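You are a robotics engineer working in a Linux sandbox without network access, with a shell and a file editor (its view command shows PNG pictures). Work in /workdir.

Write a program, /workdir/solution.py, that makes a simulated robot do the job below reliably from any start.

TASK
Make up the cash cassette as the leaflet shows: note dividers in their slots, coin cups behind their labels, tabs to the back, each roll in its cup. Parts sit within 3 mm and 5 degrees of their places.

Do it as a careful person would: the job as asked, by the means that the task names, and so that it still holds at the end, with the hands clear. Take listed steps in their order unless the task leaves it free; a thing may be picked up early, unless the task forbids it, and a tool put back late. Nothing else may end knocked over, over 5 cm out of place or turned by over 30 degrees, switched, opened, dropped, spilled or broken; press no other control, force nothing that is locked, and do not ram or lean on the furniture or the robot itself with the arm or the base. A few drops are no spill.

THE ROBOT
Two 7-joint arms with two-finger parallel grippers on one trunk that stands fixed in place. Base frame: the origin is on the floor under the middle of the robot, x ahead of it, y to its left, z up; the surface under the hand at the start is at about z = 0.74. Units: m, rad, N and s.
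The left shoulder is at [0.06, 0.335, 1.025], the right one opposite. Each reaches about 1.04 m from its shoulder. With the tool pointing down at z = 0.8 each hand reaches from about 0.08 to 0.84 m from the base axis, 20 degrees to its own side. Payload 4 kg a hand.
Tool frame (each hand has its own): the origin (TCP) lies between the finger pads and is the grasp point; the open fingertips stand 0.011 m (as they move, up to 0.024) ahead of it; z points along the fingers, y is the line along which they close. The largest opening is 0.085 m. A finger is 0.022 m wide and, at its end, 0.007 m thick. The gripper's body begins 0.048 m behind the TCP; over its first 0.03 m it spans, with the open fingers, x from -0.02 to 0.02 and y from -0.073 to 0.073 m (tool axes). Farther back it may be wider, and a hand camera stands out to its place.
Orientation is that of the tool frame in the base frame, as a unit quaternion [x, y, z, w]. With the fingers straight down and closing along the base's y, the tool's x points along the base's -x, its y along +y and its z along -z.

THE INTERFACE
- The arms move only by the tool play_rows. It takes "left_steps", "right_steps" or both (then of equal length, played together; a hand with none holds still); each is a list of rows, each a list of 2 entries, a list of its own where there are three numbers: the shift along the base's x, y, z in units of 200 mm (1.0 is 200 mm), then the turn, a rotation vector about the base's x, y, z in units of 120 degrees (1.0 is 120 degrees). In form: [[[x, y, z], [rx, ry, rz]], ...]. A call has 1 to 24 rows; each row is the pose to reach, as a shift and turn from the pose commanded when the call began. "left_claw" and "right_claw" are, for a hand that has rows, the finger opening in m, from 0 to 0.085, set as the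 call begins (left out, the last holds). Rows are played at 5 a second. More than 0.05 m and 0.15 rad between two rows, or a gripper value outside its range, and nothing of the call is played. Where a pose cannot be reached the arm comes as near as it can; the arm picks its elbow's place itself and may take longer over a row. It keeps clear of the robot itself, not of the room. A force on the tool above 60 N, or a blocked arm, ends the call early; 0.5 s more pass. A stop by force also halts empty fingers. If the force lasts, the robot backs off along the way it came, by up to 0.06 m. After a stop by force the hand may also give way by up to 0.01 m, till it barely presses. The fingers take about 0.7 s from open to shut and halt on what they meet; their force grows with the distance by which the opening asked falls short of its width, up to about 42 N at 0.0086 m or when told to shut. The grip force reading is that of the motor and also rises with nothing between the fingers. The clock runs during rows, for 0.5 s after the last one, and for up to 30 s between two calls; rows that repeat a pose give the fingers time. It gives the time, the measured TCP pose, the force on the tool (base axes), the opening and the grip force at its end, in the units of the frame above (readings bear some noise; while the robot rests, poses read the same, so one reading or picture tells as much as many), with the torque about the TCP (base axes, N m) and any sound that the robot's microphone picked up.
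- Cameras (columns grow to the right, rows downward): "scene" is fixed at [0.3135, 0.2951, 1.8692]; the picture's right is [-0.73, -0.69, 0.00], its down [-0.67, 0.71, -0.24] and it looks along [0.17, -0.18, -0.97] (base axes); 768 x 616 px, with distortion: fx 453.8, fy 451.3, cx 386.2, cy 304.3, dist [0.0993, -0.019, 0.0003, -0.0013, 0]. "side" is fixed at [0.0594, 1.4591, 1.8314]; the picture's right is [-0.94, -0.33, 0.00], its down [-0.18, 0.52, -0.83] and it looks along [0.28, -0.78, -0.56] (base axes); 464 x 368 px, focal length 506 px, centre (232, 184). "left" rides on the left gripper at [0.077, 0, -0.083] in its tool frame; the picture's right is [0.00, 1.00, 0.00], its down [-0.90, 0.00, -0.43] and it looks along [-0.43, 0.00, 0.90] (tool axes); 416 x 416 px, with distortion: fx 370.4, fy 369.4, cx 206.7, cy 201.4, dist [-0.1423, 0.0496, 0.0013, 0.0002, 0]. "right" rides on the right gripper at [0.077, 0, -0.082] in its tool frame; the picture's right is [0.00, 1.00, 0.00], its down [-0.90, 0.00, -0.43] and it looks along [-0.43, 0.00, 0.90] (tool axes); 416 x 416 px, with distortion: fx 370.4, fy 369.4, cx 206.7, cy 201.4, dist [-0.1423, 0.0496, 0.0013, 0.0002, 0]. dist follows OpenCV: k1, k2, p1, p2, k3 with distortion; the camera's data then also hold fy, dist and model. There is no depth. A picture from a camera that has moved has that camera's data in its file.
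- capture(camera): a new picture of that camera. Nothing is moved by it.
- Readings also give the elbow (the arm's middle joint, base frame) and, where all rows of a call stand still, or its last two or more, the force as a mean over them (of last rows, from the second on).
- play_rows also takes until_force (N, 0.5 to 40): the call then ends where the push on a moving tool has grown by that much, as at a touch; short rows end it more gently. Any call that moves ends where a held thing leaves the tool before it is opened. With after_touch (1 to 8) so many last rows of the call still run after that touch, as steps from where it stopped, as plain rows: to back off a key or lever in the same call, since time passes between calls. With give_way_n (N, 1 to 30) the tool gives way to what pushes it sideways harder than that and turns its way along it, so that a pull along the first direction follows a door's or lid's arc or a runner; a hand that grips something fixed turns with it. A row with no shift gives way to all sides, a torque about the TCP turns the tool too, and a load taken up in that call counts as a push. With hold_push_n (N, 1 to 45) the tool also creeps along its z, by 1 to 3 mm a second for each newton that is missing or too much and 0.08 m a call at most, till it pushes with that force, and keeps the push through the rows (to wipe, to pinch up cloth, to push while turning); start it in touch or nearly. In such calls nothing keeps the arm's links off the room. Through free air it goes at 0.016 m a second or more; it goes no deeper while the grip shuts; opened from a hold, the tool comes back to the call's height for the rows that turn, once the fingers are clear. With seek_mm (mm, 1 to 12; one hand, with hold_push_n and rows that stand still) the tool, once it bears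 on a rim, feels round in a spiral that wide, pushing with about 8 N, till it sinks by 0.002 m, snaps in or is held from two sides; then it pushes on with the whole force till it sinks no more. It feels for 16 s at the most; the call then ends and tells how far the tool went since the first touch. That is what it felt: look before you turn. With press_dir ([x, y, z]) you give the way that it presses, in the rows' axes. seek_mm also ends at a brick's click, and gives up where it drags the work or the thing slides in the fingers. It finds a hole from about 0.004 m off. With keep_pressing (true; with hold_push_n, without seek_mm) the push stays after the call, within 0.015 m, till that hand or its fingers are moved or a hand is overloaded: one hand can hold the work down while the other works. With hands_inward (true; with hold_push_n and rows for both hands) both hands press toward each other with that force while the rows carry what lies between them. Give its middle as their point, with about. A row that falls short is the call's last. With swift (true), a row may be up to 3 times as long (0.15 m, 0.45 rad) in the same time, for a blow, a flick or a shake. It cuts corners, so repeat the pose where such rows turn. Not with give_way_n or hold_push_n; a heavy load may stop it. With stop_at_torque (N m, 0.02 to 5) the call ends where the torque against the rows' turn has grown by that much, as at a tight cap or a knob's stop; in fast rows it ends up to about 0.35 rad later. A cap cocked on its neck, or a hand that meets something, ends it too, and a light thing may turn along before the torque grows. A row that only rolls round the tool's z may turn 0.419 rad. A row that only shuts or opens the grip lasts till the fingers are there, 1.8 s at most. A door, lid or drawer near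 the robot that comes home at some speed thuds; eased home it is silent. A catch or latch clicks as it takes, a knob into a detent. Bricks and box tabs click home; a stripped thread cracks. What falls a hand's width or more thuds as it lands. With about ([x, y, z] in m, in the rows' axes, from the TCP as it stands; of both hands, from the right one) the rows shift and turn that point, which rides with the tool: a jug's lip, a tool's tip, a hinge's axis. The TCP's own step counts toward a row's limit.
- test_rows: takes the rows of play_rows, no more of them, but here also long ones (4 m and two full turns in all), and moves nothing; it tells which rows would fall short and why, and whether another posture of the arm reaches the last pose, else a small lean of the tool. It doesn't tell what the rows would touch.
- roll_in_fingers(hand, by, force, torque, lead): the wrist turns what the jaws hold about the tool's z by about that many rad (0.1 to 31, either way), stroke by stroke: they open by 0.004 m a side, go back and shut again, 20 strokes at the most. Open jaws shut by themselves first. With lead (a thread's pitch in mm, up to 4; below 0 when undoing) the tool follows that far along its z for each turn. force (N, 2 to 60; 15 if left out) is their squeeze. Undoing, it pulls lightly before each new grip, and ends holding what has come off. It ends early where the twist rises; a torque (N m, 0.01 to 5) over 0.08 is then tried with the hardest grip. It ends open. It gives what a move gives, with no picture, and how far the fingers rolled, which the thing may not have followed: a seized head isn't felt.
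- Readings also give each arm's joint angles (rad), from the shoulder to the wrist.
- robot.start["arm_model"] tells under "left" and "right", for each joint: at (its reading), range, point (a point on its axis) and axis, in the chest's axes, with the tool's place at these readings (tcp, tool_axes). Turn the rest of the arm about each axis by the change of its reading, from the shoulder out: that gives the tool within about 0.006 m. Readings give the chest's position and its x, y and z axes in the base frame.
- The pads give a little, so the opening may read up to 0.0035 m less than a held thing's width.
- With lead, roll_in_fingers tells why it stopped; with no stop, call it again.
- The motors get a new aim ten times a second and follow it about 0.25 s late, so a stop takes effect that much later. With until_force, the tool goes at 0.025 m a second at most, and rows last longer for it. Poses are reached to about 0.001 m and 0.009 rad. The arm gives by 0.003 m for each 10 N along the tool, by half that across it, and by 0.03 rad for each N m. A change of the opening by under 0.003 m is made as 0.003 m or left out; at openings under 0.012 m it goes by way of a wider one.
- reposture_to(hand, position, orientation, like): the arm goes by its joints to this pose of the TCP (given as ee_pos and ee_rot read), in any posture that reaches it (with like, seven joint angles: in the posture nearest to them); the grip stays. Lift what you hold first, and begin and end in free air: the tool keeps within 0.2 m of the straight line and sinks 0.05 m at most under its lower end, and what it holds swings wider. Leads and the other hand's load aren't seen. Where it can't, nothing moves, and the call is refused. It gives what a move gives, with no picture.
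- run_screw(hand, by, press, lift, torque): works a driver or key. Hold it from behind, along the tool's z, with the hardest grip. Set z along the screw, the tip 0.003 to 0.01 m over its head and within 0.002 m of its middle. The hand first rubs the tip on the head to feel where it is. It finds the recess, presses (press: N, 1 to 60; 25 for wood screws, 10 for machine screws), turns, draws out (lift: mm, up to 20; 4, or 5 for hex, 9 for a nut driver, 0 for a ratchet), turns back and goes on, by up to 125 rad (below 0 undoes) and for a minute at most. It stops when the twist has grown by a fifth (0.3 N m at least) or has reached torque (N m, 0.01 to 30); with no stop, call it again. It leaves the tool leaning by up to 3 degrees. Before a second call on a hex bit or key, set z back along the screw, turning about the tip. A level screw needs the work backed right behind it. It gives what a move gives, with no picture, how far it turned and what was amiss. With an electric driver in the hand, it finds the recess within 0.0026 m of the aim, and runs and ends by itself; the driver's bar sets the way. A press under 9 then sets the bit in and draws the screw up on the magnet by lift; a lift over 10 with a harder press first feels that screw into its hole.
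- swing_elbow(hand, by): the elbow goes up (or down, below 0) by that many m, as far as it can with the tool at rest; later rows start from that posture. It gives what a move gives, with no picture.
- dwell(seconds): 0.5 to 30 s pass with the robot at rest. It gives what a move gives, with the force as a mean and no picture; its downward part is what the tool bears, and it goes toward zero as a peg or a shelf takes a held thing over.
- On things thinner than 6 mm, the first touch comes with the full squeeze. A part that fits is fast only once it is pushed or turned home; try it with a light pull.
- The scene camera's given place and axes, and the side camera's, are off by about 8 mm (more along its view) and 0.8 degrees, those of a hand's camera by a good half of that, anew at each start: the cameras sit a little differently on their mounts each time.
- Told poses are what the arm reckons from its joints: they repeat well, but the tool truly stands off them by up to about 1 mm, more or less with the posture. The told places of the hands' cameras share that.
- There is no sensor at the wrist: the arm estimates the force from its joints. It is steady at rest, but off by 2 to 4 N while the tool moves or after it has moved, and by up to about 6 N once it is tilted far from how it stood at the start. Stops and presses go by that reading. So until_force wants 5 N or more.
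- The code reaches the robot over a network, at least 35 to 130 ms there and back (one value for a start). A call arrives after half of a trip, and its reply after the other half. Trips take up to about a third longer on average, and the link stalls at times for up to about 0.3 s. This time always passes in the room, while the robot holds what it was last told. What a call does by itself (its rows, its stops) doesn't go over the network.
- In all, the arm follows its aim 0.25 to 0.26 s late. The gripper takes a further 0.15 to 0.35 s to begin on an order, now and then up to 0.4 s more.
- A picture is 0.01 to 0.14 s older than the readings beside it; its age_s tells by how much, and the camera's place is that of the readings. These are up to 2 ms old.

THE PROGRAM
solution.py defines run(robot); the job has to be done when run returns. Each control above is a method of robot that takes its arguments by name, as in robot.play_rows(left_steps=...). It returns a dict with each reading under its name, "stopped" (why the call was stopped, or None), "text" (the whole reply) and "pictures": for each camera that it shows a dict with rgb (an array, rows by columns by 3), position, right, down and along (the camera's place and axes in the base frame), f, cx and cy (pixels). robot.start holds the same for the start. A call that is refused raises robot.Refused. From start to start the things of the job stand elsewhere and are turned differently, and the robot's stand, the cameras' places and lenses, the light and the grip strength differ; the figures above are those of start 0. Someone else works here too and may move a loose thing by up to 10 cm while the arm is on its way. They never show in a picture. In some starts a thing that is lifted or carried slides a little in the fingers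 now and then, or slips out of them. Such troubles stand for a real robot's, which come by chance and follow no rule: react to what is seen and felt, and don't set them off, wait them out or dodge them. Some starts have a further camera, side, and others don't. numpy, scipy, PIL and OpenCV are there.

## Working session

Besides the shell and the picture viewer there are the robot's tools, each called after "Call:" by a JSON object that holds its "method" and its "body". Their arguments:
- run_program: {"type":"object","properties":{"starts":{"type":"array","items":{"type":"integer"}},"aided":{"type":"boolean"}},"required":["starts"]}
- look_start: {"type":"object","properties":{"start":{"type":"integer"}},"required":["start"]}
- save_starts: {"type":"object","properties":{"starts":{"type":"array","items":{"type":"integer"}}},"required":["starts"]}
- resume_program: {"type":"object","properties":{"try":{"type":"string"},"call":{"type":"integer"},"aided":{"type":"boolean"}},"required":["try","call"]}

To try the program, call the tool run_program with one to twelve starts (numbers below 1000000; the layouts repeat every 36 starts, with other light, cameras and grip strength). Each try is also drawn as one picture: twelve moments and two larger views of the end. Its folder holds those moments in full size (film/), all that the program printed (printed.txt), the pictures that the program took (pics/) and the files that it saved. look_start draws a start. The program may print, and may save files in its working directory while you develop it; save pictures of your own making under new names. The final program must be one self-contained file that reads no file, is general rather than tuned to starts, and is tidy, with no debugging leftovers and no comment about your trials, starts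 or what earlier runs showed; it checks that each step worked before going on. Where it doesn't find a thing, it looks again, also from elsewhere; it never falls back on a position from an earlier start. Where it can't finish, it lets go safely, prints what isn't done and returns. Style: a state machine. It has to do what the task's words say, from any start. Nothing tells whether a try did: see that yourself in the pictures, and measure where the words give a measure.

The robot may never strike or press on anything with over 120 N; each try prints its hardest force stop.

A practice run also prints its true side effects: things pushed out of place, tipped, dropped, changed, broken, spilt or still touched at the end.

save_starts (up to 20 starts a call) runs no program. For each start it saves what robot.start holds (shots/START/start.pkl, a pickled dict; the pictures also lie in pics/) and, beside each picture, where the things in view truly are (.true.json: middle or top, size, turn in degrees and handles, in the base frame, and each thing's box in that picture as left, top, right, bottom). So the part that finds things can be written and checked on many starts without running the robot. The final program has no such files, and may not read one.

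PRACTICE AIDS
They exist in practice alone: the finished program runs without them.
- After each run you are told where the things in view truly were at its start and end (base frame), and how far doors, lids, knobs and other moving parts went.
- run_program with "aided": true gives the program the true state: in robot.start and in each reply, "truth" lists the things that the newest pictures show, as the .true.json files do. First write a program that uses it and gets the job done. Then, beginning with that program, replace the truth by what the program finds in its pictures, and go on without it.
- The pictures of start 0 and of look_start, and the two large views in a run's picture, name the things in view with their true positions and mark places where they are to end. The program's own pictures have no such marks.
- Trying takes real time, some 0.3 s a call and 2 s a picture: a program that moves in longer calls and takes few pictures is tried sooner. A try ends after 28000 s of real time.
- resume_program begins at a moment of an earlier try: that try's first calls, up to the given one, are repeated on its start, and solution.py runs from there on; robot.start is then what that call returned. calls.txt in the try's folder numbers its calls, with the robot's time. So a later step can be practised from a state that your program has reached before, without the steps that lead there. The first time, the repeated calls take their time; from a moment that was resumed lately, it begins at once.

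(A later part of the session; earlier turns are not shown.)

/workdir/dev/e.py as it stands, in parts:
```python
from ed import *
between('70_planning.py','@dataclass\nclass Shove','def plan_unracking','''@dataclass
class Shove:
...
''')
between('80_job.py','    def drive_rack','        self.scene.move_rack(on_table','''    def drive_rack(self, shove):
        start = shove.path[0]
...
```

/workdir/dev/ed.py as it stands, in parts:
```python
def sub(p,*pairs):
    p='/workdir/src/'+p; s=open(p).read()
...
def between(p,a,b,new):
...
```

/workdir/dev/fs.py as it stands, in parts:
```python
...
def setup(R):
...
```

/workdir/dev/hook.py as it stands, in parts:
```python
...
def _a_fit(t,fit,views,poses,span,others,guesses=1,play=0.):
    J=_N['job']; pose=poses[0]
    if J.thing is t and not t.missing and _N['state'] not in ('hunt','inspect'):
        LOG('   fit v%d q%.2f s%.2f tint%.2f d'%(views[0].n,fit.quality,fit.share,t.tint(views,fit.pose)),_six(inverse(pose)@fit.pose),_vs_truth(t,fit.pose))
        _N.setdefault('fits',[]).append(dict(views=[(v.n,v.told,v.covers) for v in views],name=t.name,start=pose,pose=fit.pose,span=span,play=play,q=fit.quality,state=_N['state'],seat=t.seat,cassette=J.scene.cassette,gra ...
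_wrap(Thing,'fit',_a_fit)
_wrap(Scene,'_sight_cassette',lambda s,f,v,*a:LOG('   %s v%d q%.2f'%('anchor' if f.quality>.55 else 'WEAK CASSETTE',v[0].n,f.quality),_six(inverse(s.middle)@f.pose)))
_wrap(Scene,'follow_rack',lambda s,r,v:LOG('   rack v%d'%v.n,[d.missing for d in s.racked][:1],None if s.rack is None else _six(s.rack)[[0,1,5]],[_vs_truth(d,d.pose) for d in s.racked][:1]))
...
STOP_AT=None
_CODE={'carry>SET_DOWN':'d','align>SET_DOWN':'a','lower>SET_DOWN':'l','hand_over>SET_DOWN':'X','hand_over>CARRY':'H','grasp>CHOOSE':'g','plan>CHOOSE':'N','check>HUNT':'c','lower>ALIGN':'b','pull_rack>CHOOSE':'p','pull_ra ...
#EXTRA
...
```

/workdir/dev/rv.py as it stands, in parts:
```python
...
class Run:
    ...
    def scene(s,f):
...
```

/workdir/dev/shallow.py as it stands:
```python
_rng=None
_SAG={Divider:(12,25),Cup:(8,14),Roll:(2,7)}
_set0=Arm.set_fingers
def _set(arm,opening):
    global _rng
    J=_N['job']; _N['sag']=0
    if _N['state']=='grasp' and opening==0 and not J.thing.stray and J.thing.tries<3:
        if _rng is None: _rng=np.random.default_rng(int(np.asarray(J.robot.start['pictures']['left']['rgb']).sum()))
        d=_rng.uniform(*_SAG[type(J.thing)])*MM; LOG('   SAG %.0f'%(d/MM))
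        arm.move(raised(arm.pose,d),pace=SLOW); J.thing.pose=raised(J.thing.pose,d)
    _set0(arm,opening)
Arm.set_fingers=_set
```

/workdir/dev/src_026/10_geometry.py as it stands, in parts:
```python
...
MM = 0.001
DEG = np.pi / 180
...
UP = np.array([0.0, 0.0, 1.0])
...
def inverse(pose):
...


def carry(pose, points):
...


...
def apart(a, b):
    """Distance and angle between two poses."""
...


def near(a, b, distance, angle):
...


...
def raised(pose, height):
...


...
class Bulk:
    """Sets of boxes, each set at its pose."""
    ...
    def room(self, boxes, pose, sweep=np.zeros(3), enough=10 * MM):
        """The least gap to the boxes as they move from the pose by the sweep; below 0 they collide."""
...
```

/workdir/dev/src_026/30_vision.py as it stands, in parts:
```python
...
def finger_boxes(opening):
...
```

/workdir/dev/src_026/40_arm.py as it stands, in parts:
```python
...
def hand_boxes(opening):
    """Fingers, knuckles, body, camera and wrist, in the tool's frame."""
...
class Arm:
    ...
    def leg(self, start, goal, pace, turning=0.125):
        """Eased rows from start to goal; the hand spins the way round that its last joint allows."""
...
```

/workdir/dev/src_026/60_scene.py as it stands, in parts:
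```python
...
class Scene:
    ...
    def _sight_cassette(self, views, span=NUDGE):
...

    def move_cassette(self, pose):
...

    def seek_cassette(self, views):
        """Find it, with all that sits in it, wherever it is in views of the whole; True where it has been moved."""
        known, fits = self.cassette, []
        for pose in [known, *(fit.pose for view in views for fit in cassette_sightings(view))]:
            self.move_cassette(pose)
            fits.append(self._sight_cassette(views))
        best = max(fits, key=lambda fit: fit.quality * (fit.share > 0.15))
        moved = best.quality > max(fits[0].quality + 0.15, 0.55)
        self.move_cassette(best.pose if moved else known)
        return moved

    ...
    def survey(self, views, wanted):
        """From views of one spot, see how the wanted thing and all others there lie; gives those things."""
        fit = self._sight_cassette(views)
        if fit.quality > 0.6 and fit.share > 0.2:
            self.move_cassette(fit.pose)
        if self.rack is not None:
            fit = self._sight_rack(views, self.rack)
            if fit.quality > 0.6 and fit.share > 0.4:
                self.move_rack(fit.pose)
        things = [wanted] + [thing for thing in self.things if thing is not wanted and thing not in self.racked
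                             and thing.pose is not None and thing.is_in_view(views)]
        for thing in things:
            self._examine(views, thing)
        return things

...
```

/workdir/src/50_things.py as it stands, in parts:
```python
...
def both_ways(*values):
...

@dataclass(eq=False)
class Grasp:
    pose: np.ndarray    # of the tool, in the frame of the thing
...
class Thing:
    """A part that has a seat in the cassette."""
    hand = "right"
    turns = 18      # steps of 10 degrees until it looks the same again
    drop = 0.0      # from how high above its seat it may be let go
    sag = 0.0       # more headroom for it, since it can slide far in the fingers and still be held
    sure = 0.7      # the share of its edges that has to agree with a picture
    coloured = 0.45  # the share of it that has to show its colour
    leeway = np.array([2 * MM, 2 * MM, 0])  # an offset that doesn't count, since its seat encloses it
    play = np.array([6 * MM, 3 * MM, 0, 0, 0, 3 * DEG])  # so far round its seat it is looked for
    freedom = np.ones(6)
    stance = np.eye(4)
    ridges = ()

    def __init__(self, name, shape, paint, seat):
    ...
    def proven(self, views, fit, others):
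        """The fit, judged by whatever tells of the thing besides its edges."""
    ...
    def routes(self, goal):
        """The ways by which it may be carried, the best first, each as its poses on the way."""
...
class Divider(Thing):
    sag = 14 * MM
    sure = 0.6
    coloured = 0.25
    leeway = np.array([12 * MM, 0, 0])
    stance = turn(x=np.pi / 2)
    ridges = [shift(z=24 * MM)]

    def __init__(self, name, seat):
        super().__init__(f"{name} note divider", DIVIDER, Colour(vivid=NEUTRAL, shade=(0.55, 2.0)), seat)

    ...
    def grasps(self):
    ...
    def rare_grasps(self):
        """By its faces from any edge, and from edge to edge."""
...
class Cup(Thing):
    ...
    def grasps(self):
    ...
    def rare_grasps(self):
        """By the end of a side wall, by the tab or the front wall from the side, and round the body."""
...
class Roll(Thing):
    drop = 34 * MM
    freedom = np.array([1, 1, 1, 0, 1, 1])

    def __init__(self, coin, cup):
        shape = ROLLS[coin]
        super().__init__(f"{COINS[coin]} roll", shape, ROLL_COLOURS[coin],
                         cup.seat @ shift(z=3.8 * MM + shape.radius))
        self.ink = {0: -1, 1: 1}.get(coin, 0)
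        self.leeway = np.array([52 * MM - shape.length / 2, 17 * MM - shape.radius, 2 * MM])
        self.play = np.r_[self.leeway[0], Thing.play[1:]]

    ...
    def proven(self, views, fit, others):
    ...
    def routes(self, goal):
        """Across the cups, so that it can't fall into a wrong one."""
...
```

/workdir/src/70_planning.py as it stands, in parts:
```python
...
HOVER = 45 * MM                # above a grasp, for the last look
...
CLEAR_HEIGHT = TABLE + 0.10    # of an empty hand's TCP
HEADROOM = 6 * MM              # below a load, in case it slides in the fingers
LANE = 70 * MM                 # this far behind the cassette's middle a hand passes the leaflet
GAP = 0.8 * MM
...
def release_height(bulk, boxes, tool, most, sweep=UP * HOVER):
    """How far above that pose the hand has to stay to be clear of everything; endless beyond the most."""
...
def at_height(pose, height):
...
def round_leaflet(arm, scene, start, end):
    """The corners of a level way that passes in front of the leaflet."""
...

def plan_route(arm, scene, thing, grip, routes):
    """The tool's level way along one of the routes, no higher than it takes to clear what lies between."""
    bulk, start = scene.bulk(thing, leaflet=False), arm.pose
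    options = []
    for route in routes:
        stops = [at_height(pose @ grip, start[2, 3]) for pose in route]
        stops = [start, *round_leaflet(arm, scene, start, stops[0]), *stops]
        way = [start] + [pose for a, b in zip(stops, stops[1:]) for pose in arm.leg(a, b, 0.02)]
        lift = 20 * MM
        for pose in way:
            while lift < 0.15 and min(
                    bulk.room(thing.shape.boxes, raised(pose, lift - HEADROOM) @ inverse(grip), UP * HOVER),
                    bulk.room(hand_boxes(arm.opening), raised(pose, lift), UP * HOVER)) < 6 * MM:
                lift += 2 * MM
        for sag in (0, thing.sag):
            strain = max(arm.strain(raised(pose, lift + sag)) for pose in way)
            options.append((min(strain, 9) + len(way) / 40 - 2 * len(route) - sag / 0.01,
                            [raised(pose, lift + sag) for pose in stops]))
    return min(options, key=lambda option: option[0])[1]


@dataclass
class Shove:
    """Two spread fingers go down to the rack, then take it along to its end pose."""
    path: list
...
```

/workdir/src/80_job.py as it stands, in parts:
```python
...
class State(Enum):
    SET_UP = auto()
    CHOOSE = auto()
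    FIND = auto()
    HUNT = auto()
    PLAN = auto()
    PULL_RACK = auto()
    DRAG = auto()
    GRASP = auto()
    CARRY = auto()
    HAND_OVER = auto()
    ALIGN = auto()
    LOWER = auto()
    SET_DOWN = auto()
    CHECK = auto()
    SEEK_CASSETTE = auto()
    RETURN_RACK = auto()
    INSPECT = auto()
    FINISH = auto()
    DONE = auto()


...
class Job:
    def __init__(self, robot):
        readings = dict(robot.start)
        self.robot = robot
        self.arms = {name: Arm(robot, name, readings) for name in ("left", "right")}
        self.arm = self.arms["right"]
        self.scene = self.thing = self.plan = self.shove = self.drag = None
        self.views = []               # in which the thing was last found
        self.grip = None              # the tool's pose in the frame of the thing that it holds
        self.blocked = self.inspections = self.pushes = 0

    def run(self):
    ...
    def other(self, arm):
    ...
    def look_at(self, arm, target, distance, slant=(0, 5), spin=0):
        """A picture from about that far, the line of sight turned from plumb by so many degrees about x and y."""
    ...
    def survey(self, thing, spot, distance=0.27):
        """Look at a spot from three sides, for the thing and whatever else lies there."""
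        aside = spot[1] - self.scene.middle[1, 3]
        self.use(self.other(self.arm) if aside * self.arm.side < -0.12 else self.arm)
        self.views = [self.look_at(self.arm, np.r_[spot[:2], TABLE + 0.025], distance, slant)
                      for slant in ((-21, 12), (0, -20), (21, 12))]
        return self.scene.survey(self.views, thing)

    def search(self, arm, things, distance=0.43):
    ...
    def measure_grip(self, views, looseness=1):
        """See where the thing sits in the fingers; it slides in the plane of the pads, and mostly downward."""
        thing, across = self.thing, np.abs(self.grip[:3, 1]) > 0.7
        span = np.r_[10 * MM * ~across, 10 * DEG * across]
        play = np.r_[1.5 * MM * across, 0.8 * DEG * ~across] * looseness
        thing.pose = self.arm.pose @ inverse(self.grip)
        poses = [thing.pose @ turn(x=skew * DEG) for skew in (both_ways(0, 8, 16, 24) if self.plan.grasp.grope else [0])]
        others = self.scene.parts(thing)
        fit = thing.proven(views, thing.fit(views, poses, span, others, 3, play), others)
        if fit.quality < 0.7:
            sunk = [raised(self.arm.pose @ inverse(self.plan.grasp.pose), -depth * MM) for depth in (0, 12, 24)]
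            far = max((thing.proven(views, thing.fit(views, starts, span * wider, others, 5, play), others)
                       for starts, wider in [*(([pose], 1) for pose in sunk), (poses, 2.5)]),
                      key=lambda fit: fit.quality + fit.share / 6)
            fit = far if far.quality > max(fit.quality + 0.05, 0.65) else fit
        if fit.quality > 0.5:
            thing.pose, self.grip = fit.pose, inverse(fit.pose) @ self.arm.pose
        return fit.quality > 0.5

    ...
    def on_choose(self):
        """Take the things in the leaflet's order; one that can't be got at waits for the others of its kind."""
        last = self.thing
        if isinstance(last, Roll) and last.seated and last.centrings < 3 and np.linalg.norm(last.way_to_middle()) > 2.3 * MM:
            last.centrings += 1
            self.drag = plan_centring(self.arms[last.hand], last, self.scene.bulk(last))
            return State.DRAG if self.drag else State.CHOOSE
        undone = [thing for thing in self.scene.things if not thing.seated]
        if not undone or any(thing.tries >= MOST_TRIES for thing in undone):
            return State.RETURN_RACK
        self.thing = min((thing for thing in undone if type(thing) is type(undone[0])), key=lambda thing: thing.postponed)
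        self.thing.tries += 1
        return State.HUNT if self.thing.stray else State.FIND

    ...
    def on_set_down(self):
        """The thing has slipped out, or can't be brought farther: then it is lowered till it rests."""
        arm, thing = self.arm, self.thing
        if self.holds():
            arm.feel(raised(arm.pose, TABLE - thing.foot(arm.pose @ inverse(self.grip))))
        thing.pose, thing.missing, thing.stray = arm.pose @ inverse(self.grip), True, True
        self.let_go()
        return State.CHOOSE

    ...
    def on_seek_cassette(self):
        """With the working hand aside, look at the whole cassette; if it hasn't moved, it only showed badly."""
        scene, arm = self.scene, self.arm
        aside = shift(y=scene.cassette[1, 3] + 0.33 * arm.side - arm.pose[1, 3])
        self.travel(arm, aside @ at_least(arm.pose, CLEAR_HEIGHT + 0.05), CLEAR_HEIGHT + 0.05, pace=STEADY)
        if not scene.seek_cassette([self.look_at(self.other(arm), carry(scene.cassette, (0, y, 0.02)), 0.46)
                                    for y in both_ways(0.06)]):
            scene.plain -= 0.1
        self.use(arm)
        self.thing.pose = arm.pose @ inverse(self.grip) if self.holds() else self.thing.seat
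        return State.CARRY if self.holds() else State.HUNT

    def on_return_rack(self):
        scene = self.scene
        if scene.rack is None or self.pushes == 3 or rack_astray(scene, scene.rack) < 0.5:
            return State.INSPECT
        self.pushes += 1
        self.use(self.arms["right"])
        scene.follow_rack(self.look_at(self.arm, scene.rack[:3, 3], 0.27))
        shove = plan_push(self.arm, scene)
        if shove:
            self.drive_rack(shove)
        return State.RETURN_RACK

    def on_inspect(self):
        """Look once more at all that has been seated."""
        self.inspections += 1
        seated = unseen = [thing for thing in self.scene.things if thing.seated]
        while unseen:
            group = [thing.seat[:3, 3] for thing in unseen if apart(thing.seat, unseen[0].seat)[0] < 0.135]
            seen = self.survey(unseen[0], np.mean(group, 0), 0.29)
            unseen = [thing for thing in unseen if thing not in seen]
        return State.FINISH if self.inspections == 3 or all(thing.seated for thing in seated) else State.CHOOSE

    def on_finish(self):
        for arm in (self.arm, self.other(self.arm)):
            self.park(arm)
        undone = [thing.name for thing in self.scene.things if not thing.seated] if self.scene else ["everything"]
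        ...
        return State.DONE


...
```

```bash
cd /workdir/dev && python3 - <<'E'
from ed import *
sub('50_things.py','''    sag = 0.0       # more headroom for it, since it can slide far in the fingers and still be held
''','','''    sag = 14 * MM
''','')
sub('70_planning.py','''HEADROOM = 6 * MM              # below a load, in case it slides in the fingers
''','''BERTH = 6 * MM                 # round a load that is carried; below it, at least twice that
''')
between('70_planning.py','def plan_route','@dataclass\nclass Shove','''def plan_route(arm, scene, thing, grip, routes):
    """The tool's level way along one of the routes, high enough for the load however far it slides in the fingers."""
    bulk, start = scene.bulk(thing, leaflet=False), arm.pose
    sag = release_height(Bulk([(thing.shape.boxes, routes[0][-1])]), finger_boxes(max(arm.opening - MM, 0)),
                         routes[0][-1] @ grip, np.inf)
    options = []
    for route in routes:
        stops = [at_height(pose @ grip, start[2, 3]) for pose in route]
        stops = [start, *round_leaflet(arm, scene, start, stops[0]), *stops]
        way = [start] + [pose for a, b in zip(stops, stops[1:]) for pose in arm.leg(a, b, 0.02)]
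        lift = 20 * MM
        for pose in way:
            while lift < 0.15 and min(
                    bulk.room(thing.shape.boxes, raised(pose, lift - BERTH) @ inverse(grip), UP * HOVER),
                    bulk.room(hand_boxes(arm.opening), raised(pose, lift), UP * HOVER)) < BERTH:
                lift += 2 * MM
        for more in np.linspace(0, np.clip(sag - 2 * BERTH, 0, 0.02), 3):
            strain = max(arm.strain(raised(pose, lift + more)) for pose in way)
            options.append((min(strain, 9) + len(way) / 40 - 2 * len(route) - more / 0.01,
                            [raised(pose, lift + more) for pose in stops]))
    return min(options, key=lambda option: option[0])[1]


''')
sub('80_job.py','''            sunk = [raised(self.arm.pose @ inverse(self.plan.grasp.pose), -depth * MM) for depth in (0, 12, 24)]
            far = max((thing.proven(views, thing.fit(views, starts, span * wider, others, 5, play), others)
                       for starts, wider in [*(([pose], 1) for pose in sunk), (poses, 2.5)]),
                      key=lambda fit: fit.quality + fit.share / 6)
''','''            taken = self.arm.pose @ inverse(self.plan.grasp.pose)
            searches = [([raised(taken, -sag * MM)], span) for sag in (0, 12, 24)]
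            searches.append(([raised(pose, -10 * MM) for pose in poses], span * 2.5))
            far = max((thing.proven(views, thing.fit(views, *where, others, 5, play), others) for where in searches),
                      key=lambda fit: fit.quality + fit.share / 6)
''','''        if fit.quality > 0.5:
            thing.pose, self.grip =''','''        self.mishap |= fit.quality < 0.5 or not near(fit.pose, thing.pose, 8 * MM, 8 * DEG)
        if fit.quality > 0.5:
            thing.pose, self.grip =''',
'''    SEEK_CASSETTE = auto()
''','''    SEEK_CASSETTE = auto()
    REVIEW = auto()
''','''        self.blocked = self.inspections = self.pushes = 0
''','''        self.mishap = False           # a load has slid or fallen, and may have upset what is seated
        self.blocked = self.inspections = self.pushes = 0
''','''        return self.scene.survey(self.views, thing)
''','''        if not self.scene.confirm_cassette(self.views):
            self.seek_cassette(self.arm)
        return self.scene.survey(self.views, thing)

    def seek_cassette(self, arm):
        """Look at the whole cassette; True where it has been moved."""
        moved = self.scene.seek_cassette([self.look_at(arm, carry(self.scene.cassette, (0, y, 0.02)), 0.46)
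                                          for y in both_ways(0.06)])
        self.mishap |= moved
        return moved

    def look_over(self):
        """Look once more at all that has been seated; True where it all still is."""
        seated = unseen = [thing for thing in self.scene.things if thing.seated]
        while unseen:
            group = [thing.seat[:3, 3] for thing in unseen if apart(thing.seat, unseen[0].seat)[0] < 0.135]
            seen = self.survey(unseen[0], np.mean(group, 0), 0.29)
            unseen = [thing for thing in unseen if thing not in seen]
        self.mishap = False
        return all(thing.seated for thing in seated)
''','''            return State.RETURN_RACK
        self.thing = min(''','''            return State.RETURN_RACK
        if self.mishap and last.seated:
            return State.REVIEW
        self.thing = min(''',
'''        if not scene.seek_cassette([self.look_at(self.other(arm), carry(scene.cassette, (0, y, 0.02)), 0.46)
                                    for y in both_ways(0.06)]):
''','''        if not self.seek_cassette(self.other(arm)):
''','''        thing.pose, thing.missing, thing.stray = arm.pose @ inverse(self.grip), True, True
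''','''        thing.pose = arm.pose @ inverse(self.grip)
        thing.missing = thing.stray = self.mishap = True
''','''    def on_return_rack(self):
''','''    def on_review(self):
        self.look_over()
        return State.CHOOSE

    def on_return_rack(self):
''')
between('80_job.py','    def on_inspect','    def on_finish','''    def on_inspect(self):
        self.inspections += 1
        return State.FINISH if self.look_over() or self.inspections == 3 else State.CHOOSE

''')
sub('60_scene.py','''        fit = self._sight_cassette(views)
        if fit.quality > 0.6 and fit.share > 0.2:
            self.move_cassette(fit.pose)
        if self.rack is not None:
''','''        if self.rack is not None:
''','''    def seek_cassette(self, views):
''','''    def confirm_cassette(self, views):
        """Correct its pose by views that may show it; False where they show that it isn't there."""
        fit = self._sight_cassette(views)
        if fit.quality > 0.6 and fit.share > 0.2:
            self.move_cassette(fit.pose)
        return fit.quality > self.plain - 0.1 or fit.share < 0.2

    def seek_cassette(self, views):
''')
E
grep -n HEADROOM ../src/*; sed -i "s/'check>SEEK_CASSETTE':'s'/'check>SEEK_CASSETTE':'s','choose>REVIEW':'r'/; s/not in ('hunt','inspect')/not in ('hunt','inspect','review')/" hook.py; sed -i "s/'   %s v%d q%.2f'%('anchor' if f.quality>.55 else 'WEAK CASSETTE',v\[0\].n,f.quality)/'   %s v%d q%.2f s%.2f'%('anchor' if f.quality>.55 else 'WEAK CASSETTE',v[0].n,f.quality,f.share)/" hook.py; grep -n "WEAK" hook.py | cut -c1-200; cat rs.py | head -20
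cat > t.py <<'E'
from fs import *
R=Run('028_start329'); sc=setup(R)
for t in (sc.things[0],sc.things[3],sc.things[11],sc.things[18]):
    o=[]
    for g in list(t.grasps())[::7]+list(t.rare_grasps())[::150]:
        w=max(g.width-1.5*MM,0) if isinstance(t,Roll) else g.width-.7*MM
        o.append('%.0f'%(release_height(Bulk([(t.shape.boxes,t.seat)]),finger_boxes(w),t.seat@g.pose,np.inf)/MM))
    print(t.name,' '.join(o))
E
OMP_NUM_THREADS=1 python3 t.py
```

```text
56:_wrap(Scene,'_sight_cassette',lambda s,f,v,*a:LOG('   %s v%d q%.2f s%.2f'%('anchor' if f.quality>.55 else 'WEAK CASSETTE',v[0].n,f.quality,f.share),_six(inverse(s.middle)@f.pose)))
# re-run recorded surveys with the present code: rs.py part nparts run...
from fs import *
k,n=int(sys.argv[1]),int(sys.argv[2]); C=[]
for pat in sys.argv[3:]:
    for run in sorted(glob.glob('../runs/%s'%pat.split(':')[0])):
        R=Run(run.split('/')[-1])
        for d in R.d['drops'] or []:
            if d['before']['flags'][d['name']][1] and (':' not in pat or str(d['views'][0]) in pat.split(':')[1:]): C.append((R,d))
for R,d in C[k::n]:
    sc,t,V=case(R,d['views'][0]); a=d['after']; sc.move_cassette(a['cassette']); sc._examine(V,t)
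    old=a['poses'][t.name]; om=a['flags'][t.name][0]
    same=om==t.missing and (om or np.linalg.norm(t.middle(old)-t.middle(t.pose))<2*MM)
    print('same' if same else 'DIFF',R.dir.split('/')[-1],d['views'][0],t.name,'old','missing' if om else '%.1f'%err(t,V,old),'new','missing' if t.missing else '%.1f'%err(t,V,t.pose),flush=True)
right note divider 29 29 29 29 29 29 29 29 29 29 29 29 29 29 29 29 29 16 116 16 116 63 51 53 64 63 51 53 64 63 51 53 64
1 ct cup 18 18 18 18 18 18 18 18 18 18 18 18 18 18 18 18 18 18 18 26 26 26 17 17 17 17 15 22 82 25 59
1 ct roll 16 16 16 16 13 13 13 21 21 30 16
2 euro roll 24 24 24 24 23 22 22 26 25 25 26 18
```

```bash
cd /workdir/dev && python3 - <<'E'
from ed import *
sub('70_planning.py','np.clip(sag - 2 * BERTH, 0, 0.02), 3)','max(min(sag, thing.most_sag) - 2 * BERTH, 0), 3)')
sub('50_things.py','''    drop = 0.0      # from how high above its seat it may be let go
''','''    drop = 0.0      # from how high above its seat it may be let go
    most_sag = 30 * MM  # if it slides farther down in the fingers, it is lost
''','''    drop = 34 * MM
''','''    drop = 34 * MM
    most_sag = 13 * MM
''')
E
./build.sh /workdir/dev/shallow.py
```

```text
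2443 solution.py
```

Call:
{"method": "run_program", "body": {"starts": [324,358,326,331,337,344,350,355], "aided": true}}

```text
start 324: the program ran to its end; ended at 1392 s after 689 calls; force stops 0; side effects: none; picture: runs/029_start324/film.png
truly, at the start (base frame, m): note divider middle [0.723, -0.311, 0.769], turned -127.0 degrees; note divider middle [0.748, -0.33, 0.769], turned -127.0 degrees; note divider middle [0.774, -0.349, 0.769], turned -127.0 degrees; one cent cup middle [0.645, 0.301, 0.767], turned -88.0 degrees; two cent cup middle [0.465, 0.457, 0.767], turned -68.0 degrees; five cent cup middle [0.499, 0.364, 0.767], turned -90.0 degrees; ten cent cup middle [0.461, 0.239, 0.767], turned -95.0 degrees; twenty cent cup middle [0.721, 0.374, 0.767], turned -87.0 degrees; fifty cent cup middle [0.634, 0.485, 0.767], turned -95.0 degrees; one euro cup middle [0.485, 0.302, 0.767], turned -89.0 degrees; two euro cup middle [0.65, 0.23, 0.767], turned -97.0 degrees; one cent roll middle [0.461, -0.36, 0.758], turned -97.0 degrees; two cent roll middle [0.566, -0.422, 0.76], turned -97.0 degrees; five cent roll middle [0.584, -0.274, 0.761], turned -97.0 degrees; ten cent roll middle [0.467, -0.309, 0.76], turned -97.0 degrees; twenty cent roll middle [0.572, -0.373, 0.761], turned -97.0 degrees
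truly, at the end (base frame, m): note divider middle [0.646, -0.088, 0.771], turned 180.0 degrees; note divider middle [0.646, 0.0, 0.771], turned 180.0 degrees; note divider middle [0.647, 0.088, 0.771], turned -180.0 degrees; one cent cup middle [0.508, 0.154, 0.774], turned -90.0 degrees; two cent cup middle [0.508, 0.11, 0.774], turned -90.0 degrees; five cent cup middle [0.509, 0.066, 0.774], turned -90.0 degrees; ten cent cup middle [0.508, 0.022, 0.774], turned -90.0 degrees; twenty cent cup middle [0.508, -0.022, 0.774], turned -90.0 degrees; fifty cent cup middle [0.508, -0.066, 0.774], turned -90.0 degrees; one euro cup middle [0.509, -0.11, 0.774], turned -90.0 degrees; two euro cup middle [0.508, -0.154, 0.774], turned -90.0 degrees; one cent roll middle [0.508, 0.155, 0.759], turned -90.0 degrees; two cent roll middle [0.508, 0.11, 0.761], turned -90.0 degrees; five cent roll middle [0.508, 0.067, 0.762], turned -90.0 degrees; ten cent roll middle [0.508, 0.02, 0.761], turned -90.0 degrees; twenty cent roll middle [0.507, -0.023, 0.762], turned -89.0 degrees
The cassette is made up.
t1392 rightD:r; middleD:r; leftD:r; 1ctcup:gr; 5ctcup:r; 10ctcup:r; 20ctcup:r; 50ctcup:r; 1eurocup:r; 2eurocup:r; 1euroroll:r

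start 358: the program ran to its end; ended at 1667 s after 811 calls; force stops 0; side effects: none; picture: runs/029_start358/film.png
truly, at the start (base frame, m): note divider middle [0.758, -0.284, 0.769], turned -108.0 degrees; note divider middle [0.789, -0.294, 0.769], turned -108.0 degrees; note divider middle [0.819, -0.304, 0.769], turned -108.0 degrees; one cent cup middle [0.726, 0.355, 0.767], turned -93.0 degrees; two cent cup middle [0.549, 0.495, 0.767], turned 99.0 degrees; five cent cup middle [0.545, 0.424, 0.767], turned -87.0 degrees; ten cent cup middle [0.544, 0.276, 0.767], turned -97.0 degrees; twenty cent cup middle [0.713, 0.428, 0.767], turned -85.0 degrees; fifty cent cup middle [0.692, 0.518, 0.767], turned -106.0 degrees; one euro cup middle [0.534, 0.351, 0.767], turned -75.0 degrees; two euro cup middle [0.707, 0.279, 0.767], turned -95.0 degrees; one cent roll middle [0.524, -0.323, 0.758], turned -90.0 degrees; two cent roll middle [0.636, -0.37, 0.76], turned -90.0 degrees; five cent roll middle [0.635, -0.221, 0.761], turned -90.0 degrees; ten cent roll middle [0.523, -0.271, 0.76], turned -90.0 degrees; twenty cent roll middle [0.636, -0.321, 0.761], turned -90.0 degrees
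truly, at the end (base frame, m): note divider middle [0.696, -0.038, 0.771], turned -180.0 degrees; note divider middle [0.696, 0.05, 0.771], turned -180.0 degrees; note divider middle [0.696, 0.138, 0.771], turned -180.0 degrees; one cent cup middle [0.558, 0.204, 0.774], turned -90.0 degrees; two cent cup middle [0.557, 0.16, 0.774], turned -90.0 degrees; five cent cup middle [0.557, 0.116, 0.774], turned -90.0 degrees; ten cent cup middle [0.559, 0.073, 0.774], turned -90.0 degrees; twenty cent cup middle [0.558, 0.028, 0.774], turned -90.0 degrees; fifty cent cup middle [0.558, -0.016, 0.774], turned -90.0 degrees; one euro cup middle [0.558, -0.06, 0.774], turned -90.0 degrees; two euro cup middle [0.558, -0.103, 0.774], turned -90.0 degrees; one cent roll middle [0.557, 0.204, 0.759], turned -90.0 degrees; two cent roll middle [0.56, 0.158, 0.76], turned -90.0 degrees; five cent roll middle [0.557, 0.118, 0.762], turned -90.0 degrees; ten cent roll middle [0.558, 0.074, 0.761], turned -90.0 degrees; twenty cent roll middle [0.559, 0.028, 0.762], turned -92.0 degrees
The cassette is made up.
t1667 rightD:r; middleD:r; leftD:r; 1ctcup:r; 2ctcup:r; 5ctcup:r; 10ctcup:r; 20ctcup:r; 1eurocup:r; 2eurocup:r; 2ctroll:l.mmrm; 10ctroll:r; 20ctroll:r; 1euroroll:r; 2euroroll:c.

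start 326: the program ran to its end; ended at 1402 s after 696 calls; force stops 0; side effects: none; picture: runs/029_start326/film.png
truly, at the start (base frame, m): note divider middle [0.651, -0.406, 0.769], turned -98.0 degrees; note divider middle [0.683, -0.41, 0.769], turned -98.0 degrees; note divider middle [0.715, -0.414, 0.769], turned -98.0 degrees; one cent cup middle [0.602, 0.246, 0.767], turned -92.0 degrees; two cent cup middle [0.437, 0.403, 0.767], turned -76.0 degrees; five cent cup middle [0.409, 0.325, 0.767], turned 92.0 degrees; ten cent cup middle [0.452, 0.175, 0.767], turned -91.0 degrees; twenty cent cup middle [0.58, 0.321, 0.767], turned -79.0 degrees; fifty cent cup middle [0.642, 0.429, 0.767], turned -89.0 degrees; one euro cup middle [0.422, 0.235, 0.767], turned -85.0 degrees; two euro cup middle [0.591, 0.174, 0.767], turned -89.0 degrees; one cent roll middle [0.426, -0.394, 0.758], turned -87.0 degrees; two cent roll middle [0.541, -0.435, 0.76], turned -87.0 degrees; five cent roll middle [0.532, -0.286, 0.761], turned -87.0 degrees; ten cent roll middle [0.423, -0.342, 0.76], turned -87.0 degrees; twenty cent roll middle [0.538, -0.386, 0.761], turned -87.0 degrees
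truly, at the end (base frame, m): note divider middle [0.597, -0.138, 0.771], turned 180.0 degrees; note divider middle [0.597, -0.049, 0.771], turned -180.0 degrees; note divider middle [0.596, 0.039, 0.771], turned -180.0 degrees; one cent cup middle [0.458, 0.104, 0.774], turned -90.0 degrees; two cent cup middle [0.458, 0.06, 0.774], turned -90.0 degrees; five cent cup middle [0.457, 0.016, 0.774], turned -90.0 degrees; ten cent cup middle [0.458, -0.028, 0.774], turned -90.0 degrees; twenty cent cup middle [0.458, -0.072, 0.774], turned -90.0 degrees; fifty cent cup middle [0.458, -0.116, 0.774], turned -90.0 degrees; one euro cup middle [0.458, -0.16, 0.774], turned -90.0 degrees; two euro cup middle [0.458, -0.203, 0.774], turned -90.0 degrees; one cent roll middle [0.458, 0.103, 0.759], turned -90.0 degrees; two cent roll middle [0.458, 0.061, 0.761], turned -90.0 degrees; five cent roll middle [0.457, 0.016, 0.762], turned -90.0 degrees; ten cent roll middle [0.458, -0.028, 0.761], turned -90.0 degrees; twenty cent roll middle [0.458, -0.072, 0.762], turned -89.0 degrees
The cassette is made up.
t1402 rightD:r; middleD:r; leftD:r; 1ctcup:r; 2ctcup:r; 5ctcup:r; 10ctcup:r; 20ctcup:r; 50ctcup:r; 1eurocup:r; 2eurocup:r; 1euroroll:r

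start 331: the program ran to its end; ended at 1379 s after 715 calls; force stops 0; side effects: none; picture: runs/029_start331/film.png
truly, at the start (base frame, m): note divider middle [0.76, -0.315, 0.769], turned -114.0 degrees; note divider middle [0.789, -0.329, 0.769], turned -114.0 degrees; note divider middle [0.818, -0.342, 0.769], turned -114.0 degrees; one cent cup middle [0.63, 0.302, 0.767], turned -87.0 degrees; two cent cup middle [0.466, 0.464, 0.767], turned -93.0 degrees; five cent cup middle [0.458, 0.377, 0.767], turned -72.0 degrees; ten cent cup middle [0.486, 0.226, 0.767], turned -98.0 degrees; twenty cent cup middle [0.672, 0.372, 0.767], turned -77.0 degrees; fifty cent cup middle [0.657, 0.477, 0.767], turned -108.0 degrees; one euro cup middle [0.489, 0.299, 0.767], turned -96.0 degrees; two euro cup middle [0.685, 0.236, 0.767], turned -91.0 degrees; one cent roll middle [0.463, -0.348, 0.758], turned -88.0 degrees; two cent roll middle [0.576, -0.394, 0.76], turned -88.0 degrees; five cent roll middle [0.572, -0.244, 0.761], turned -88.0 degrees; ten cent roll middle [0.462, -0.297, 0.76], turned -88.0 degrees; twenty cent roll middle [0.575, -0.344, 0.761], turned -88.0 degrees
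truly, at the end (base frame, m): note divider middle [0.647, -0.088, 0.771], turned -180.0 degrees; note divider middle [0.646, 0.0, 0.771], turned 180.0 degrees; note divider middle [0.646, 0.088, 0.771], turned 180.0 degrees; one cent cup middle [0.508, 0.154, 0.774], turned -90.0 degrees; two cent cup middle [0.508, 0.11, 0.774], turned -90.0 degrees; five cent cup middle [0.508, 0.066, 0.774], turned -90.0 degrees; ten cent cup middle [0.508, 0.023, 0.774], turned -90.0 degrees; twenty cent cup middle [0.508, -0.021, 0.774], turned -90.0 degrees; fifty cent cup middle [0.508, -0.066, 0.774], turned -90.0 degrees; one euro cup middle [0.508, -0.11, 0.774], turned -90.0 degrees; two euro cup middle [0.509, -0.154, 0.774], turned -90.0 degrees; one cent roll middle [0.507, 0.156, 0.759], turned -90.0 degrees; two cent roll middle [0.507, 0.11, 0.761], turned -89.0 degrees; five cent roll middle [0.508, 0.067, 0.762], turned -90.0 degrees; ten cent roll middle [0.508, 0.022, 0.761], turned -90.0 degrees; twenty cent roll middle [0.508, -0.021, 0.762], turned -90.0 degrees
The cassette is made up.
t1379 rightD:r; middleD:r; leftD:r; 1ctcup:r; 2ctcup:r; 5ctcup:r; 10ctcup:r; 20ctcup:r; 50ctcup:r; 1eurocup:r; 2eurocup:r; 1euroroll:r

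start 337: the program ran to its end; ended at 1389 s after 716 calls; force stops 0; side effects: none; picture: runs/029_start337/film.png
truly, at the start (base frame, m): note divider middle [0.785, -0.287, 0.769], turned -113.0 degrees; note divider middle [0.814, -0.3, 0.769], turned -113.0 degrees; note divider middle [0.844, -0.312, 0.769], turned -113.0 degrees; one cent cup middle [0.683, 0.308, 0.767], turned -87.0 degrees; two cent cup middle [0.519, 0.435, 0.767], turned -90.0 degrees; five cent cup middle [0.542, 0.363, 0.767], turned -89.0 degrees; ten cent cup middle [0.547, 0.236, 0.767], turned -85.0 degrees; twenty cent cup middle [0.68, 0.372, 0.767], turned -87.0 degrees; fifty cent cup middle [0.667, 0.452, 0.767], turned -106.0 degrees; one euro cup middle [0.527, 0.301, 0.767], turned -91.0 degrees; two euro cup middle [0.739, 0.231, 0.767], turned -88.0 degrees; one cent roll middle [0.526, -0.332, 0.758], turned -88.0 degrees; two cent roll middle [0.64, -0.377, 0.76], turned -88.0 degrees; five cent roll middle [0.635, -0.228, 0.761], turned -88.0 degrees; ten cent roll middle [0.525, -0.281, 0.76], turned -88.0 degrees; twenty cent roll middle [0.638, -0.328, 0.761], turned -88.0 degrees
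truly, at the end (base frame, m): note divider middle [0.697, -0.088, 0.771], turned 180.0 degrees; note divider middle [0.696, 0.0, 0.771], turned 180.0 degrees; note divider middle [0.696, 0.088, 0.771], turned 180.0 degrees; one cent cup middle [0.558, 0.154, 0.774], turned -90.0 degrees; two cent cup middle [0.558, 0.111, 0.774], turned -90.0 degrees; five cent cup middle [0.557, 0.066, 0.774], turned -90.0 degrees; ten cent cup middle [0.558, 0.022, 0.774], turned -90.0 degrees; twenty cent cup middle [0.558, -0.022, 0.774], turned -90.0 degrees; fifty cent cup middle [0.558, -0.066, 0.774], turned -90.0 degrees; one euro cup middle [0.558, -0.11, 0.774], turned -90.0 degrees; two euro cup middle [0.558, -0.153, 0.774], turned -90.0 degrees; one cent roll middle [0.557, 0.156, 0.759], turned -90.0 degrees; two cent roll middle [0.559, 0.11, 0.761], turned -89.0 degrees; five cent roll middle [0.558, 0.067, 0.762], turned -89.0 degrees; ten cent roll middle [0.558, 0.021, 0.761], turned -89.0 degrees; twenty cent roll middle [0.558, -0.022, 0.762], turned -88.0 degrees
The cassette is made up.
t1389 rightD:r; middleD:r; leftD:r; 2ctcup:r; 5ctcup:r; 10ctcup:r; 20ctcup:r; 50ctcup:r; 1eurocup:r; 2eurocup:r; 1euroroll:r; 2euroroll:c.

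start 344: the program ran to its end; ended at 1588 s after 763 calls; force stops 0; side effects: none; picture: runs/029_start344/film.png
truly, at the start (base frame, m): note divider middle [0.755, -0.272, 0.769], turned -76.0 degrees; note divider middle [0.787, -0.264, 0.769], turned -76.0 degrees; note divider middle [0.818, -0.256, 0.769], turned -76.0 degrees; one cent cup middle [0.701, 0.357, 0.767], turned -92.0 degrees; two cent cup middle [0.476, 0.538, 0.767], turned -106.0 degrees; five cent cup middle [0.491, 0.439, 0.767], turned -99.0 degrees; ten cent cup middle [0.493, 0.281, 0.767], turned -90.0 degrees; twenty cent cup middle [0.645, 0.42, 0.767], turned -89.0 degrees; fifty cent cup middle [0.677, 0.506, 0.767], turned -96.0 degrees; one euro cup middle [0.563, 0.355, 0.767], turned -90.0 degrees; two euro cup middle [0.629, 0.284, 0.767], turned -97.0 degrees; one cent roll middle [0.475, -0.3, 0.758], turned -94.0 degrees; two cent roll middle [0.583, -0.357, 0.76], turned -94.0 degrees; five cent roll middle [0.594, -0.208, 0.761], turned -94.0 degrees; ten cent roll middle [0.479, -0.249, 0.76], turned -94.0 degrees; twenty cent roll middle [0.587, -0.308, 0.761], turned -94.0 degrees
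truly, at the end (base frame, m): note divider middle [0.646, -0.038, 0.771], turned 180.0 degrees; note divider middle [0.646, 0.05, 0.771], turned 0.0 degrees; note divider middle [0.646, 0.138, 0.771], turned 0.0 degrees; one cent cup middle [0.508, 0.204, 0.774], turned -90.0 degrees; two cent cup middle [0.507, 0.16, 0.774], turned -90.0 degrees; five cent cup middle [0.508, 0.116, 0.774], turned -90.0 degrees; ten cent cup middle [0.507, 0.072, 0.774], turned -90.0 degrees; twenty cent cup middle [0.508, 0.028, 0.774], turned -90.0 degrees; fifty cent cup middle [0.508, -0.016, 0.774], turned -90.0 degrees; one euro cup middle [0.509, -0.06, 0.774], turned -90.0 degrees; two euro cup middle [0.508, -0.104, 0.774], turned -90.0 degrees; one cent roll middle [0.509, 0.203, 0.759], turned 92.0 degrees; two cent roll middle [0.508, 0.16, 0.761], turned -90.0 degrees; five cent roll middle [0.508, 0.117, 0.762], turned -91.0 degrees; ten cent roll middle [0.509, 0.072, 0.761], turned -89.0 degrees; twenty cent roll middle [0.508, 0.028, 0.762], turned -89.0 degrees
The cassette is made up.
t1588 rightD:r; middleD:r; leftD:pr; 1ctcup:r; 2ctcup:r; 10ctcup:r; 20ctcup:r; 50ctcup:ddr; 1eurocup:r; 2eurocup:r; 1ctroll:dr; 1euroroll:mr

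start 350: the program ran to its end; ended at 1325 s after 685 calls; force stops 0; side effects: none; picture: runs/029_start350/film.png
truly, at the start (base frame, m): note divider middle [0.684, -0.343, 0.769], turned -58.0 degrees; note divider middle [0.712, -0.327, 0.769], turned -58.0 degrees; note divider middle [0.739, -0.31, 0.769], turned -58.0 degrees; one cent cup middle [0.569, 0.304, 0.767], turned -86.0 degrees; two cent cup middle [0.448, 0.477, 0.767], turned -96.0 degrees; five cent cup middle [0.426, 0.394, 0.767], turned -74.0 degrees; ten cent cup middle [0.416, 0.233, 0.767], turned -104.0 degrees; twenty cent cup middle [0.571, 0.388, 0.767], turned -79.0 degrees; fifty cent cup middle [0.666, 0.456, 0.767], turned 88.0 degrees; one euro cup middle [0.432, 0.312, 0.767], turned -87.0 degrees; two euro cup middle [0.627, 0.227, 0.767], turned -92.0 degrees; one cent roll middle [0.417, -0.35, 0.758], turned -86.0 degrees; two cent roll middle [0.532, -0.39, 0.76], turned -86.0 degrees; five cent roll middle [0.521, -0.241, 0.761], turned -86.0 degrees; ten cent roll middle [0.413, -0.299, 0.76], turned -86.0 degrees; twenty cent roll middle [0.528, -0.341, 0.761], turned -86.0 degrees
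truly, at the end (base frame, m): note divider middle [0.597, -0.088, 0.771], turned 0.0 degrees; note divider middle [0.596, 0.0, 0.771], turned 0.0 degrees; note divider middle [0.596, 0.089, 0.771], turned 0.0 degrees; one cent cup middle [0.458, 0.154, 0.774], turned -90.0 degrees; two cent cup middle [0.459, 0.11, 0.774], turned -90.0 degrees; five cent cup middle [0.458, 0.066, 0.774], turned -90.0 degrees; ten cent cup middle [0.458, 0.022, 0.774], turned -90.0 degrees; twenty cent cup middle [0.457, -0.022, 0.774], turned -90.0 degrees; fifty cent cup middle [0.458, -0.066, 0.774], turned -90.0 degrees; one euro cup middle [0.458, -0.11, 0.774], turned -90.0 degrees; two euro cup middle [0.459, -0.154, 0.774], turned -90.0 degrees; one cent roll middle [0.457, 0.153, 0.759], turned -90.0 degrees; two cent roll middle [0.459, 0.111, 0.761], turned -90.0 degrees; five cent roll middle [0.458, 0.066, 0.762], turned -90.0 degrees; ten cent roll middle [0.457, 0.024, 0.761], turned -90.0 degrees; twenty cent roll middle [0.458, -0.021, 0.762], turned -88.0 degrees
The cassette is made up.
t1325 rightD:r; middleD:r; leftD:r; 1ctcup:r; 2ctcup:gr; 5ctcup:r; 10ctcup:r; 20ctcup:r; 1eurocup:r; 2eurocup:r; 1euroroll:r

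start 355: the program ran to its end; ended at 2352 s after 1135 calls; force stops 0; side effects: none; picture: runs/029_start355/film.png
truly, at the start (base frame, m): note divider middle [0.75, -0.377, 0.769], turned -105.0 degrees; note divider middle [0.781, -0.385, 0.769], turned -105.0 degrees; note divider middle [0.812, -0.394, 0.769], turned -105.0 degrees; one cent cup middle [0.709, 0.242, 0.767], turned -90.0 degrees; two cent cup middle [0.525, 0.419, 0.767], turned 45.0 degrees; five cent cup middle [0.561, 0.328, 0.767], turned -90.0 degrees; ten cent cup middle [0.52, 0.179, 0.767], turned -85.0 degrees; twenty cent cup middle [0.732, 0.314, 0.767], turned -90.0 degrees; fifty cent cup middle [0.701, 0.421, 0.767], turned -105.0 degrees; one euro cup middle [0.542, 0.253, 0.767], turned -85.0 degrees; two euro cup middle [0.669, 0.177, 0.767], turned -92.0 degrees; one cent roll middle [0.53, -0.421, 0.758], turned -88.0 degrees; two cent roll middle [0.644, -0.465, 0.76], turned -88.0 degrees; five cent roll middle [0.638, -0.315, 0.761], turned -88.0 degrees; ten cent roll middle [0.528, -0.369, 0.76], turned -88.0 degrees; twenty cent roll middle [0.642, -0.415, 0.761], turned -88.0 degrees
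truly, at the end (base frame, m): note divider middle [0.697, -0.137, 0.771], turned -180.0 degrees; note divider middle [0.696, -0.05, 0.771], turned 180.0 degrees; note divider middle [0.697, 0.039, 0.771], turned -180.0 degrees; one cent cup middle [0.558, 0.104, 0.774], turned -90.0 degrees; two cent cup middle [0.558, 0.06, 0.774], turned -90.0 degrees; five cent cup middle [0.558, 0.016, 0.774], turned -90.0 degrees; ten cent cup middle [0.558, -0.027, 0.774], turned -90.0 degrees; twenty cent cup middle [0.558, -0.072, 0.774], turned -90.0 degrees; fifty cent cup middle [0.558, -0.116, 0.774], turned -90.0 degrees; one euro cup middle [0.558, -0.16, 0.774], turned -90.0 degrees; two euro cup middle [0.558, -0.204, 0.774], turned -90.0 degrees; one cent roll middle [0.558, 0.105, 0.759], turned -90.0 degrees; two cent roll middle [0.557, 0.058, 0.761], turned -91.0 degrees; five cent roll middle [0.558, 0.016, 0.762], turned -91.0 degrees; ten cent roll middle [0.559, -0.026, 0.761], turned -90.0 degrees; twenty cent roll middle [0.567, -0.159, 0.762], turned -90.0 degrees
Not done: 20 ct roll
t2352 rightD:r; middleD:r; leftD:pr; 1ctcup:gr; 2ctcup:r; 5ctcup:r; 10ctcup:r; 20ctcup:dr; 50ctcup:r; 2eurocup:r; 20ctroll:F..; 1euroroll:bc.r; 2euroroll:r
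```

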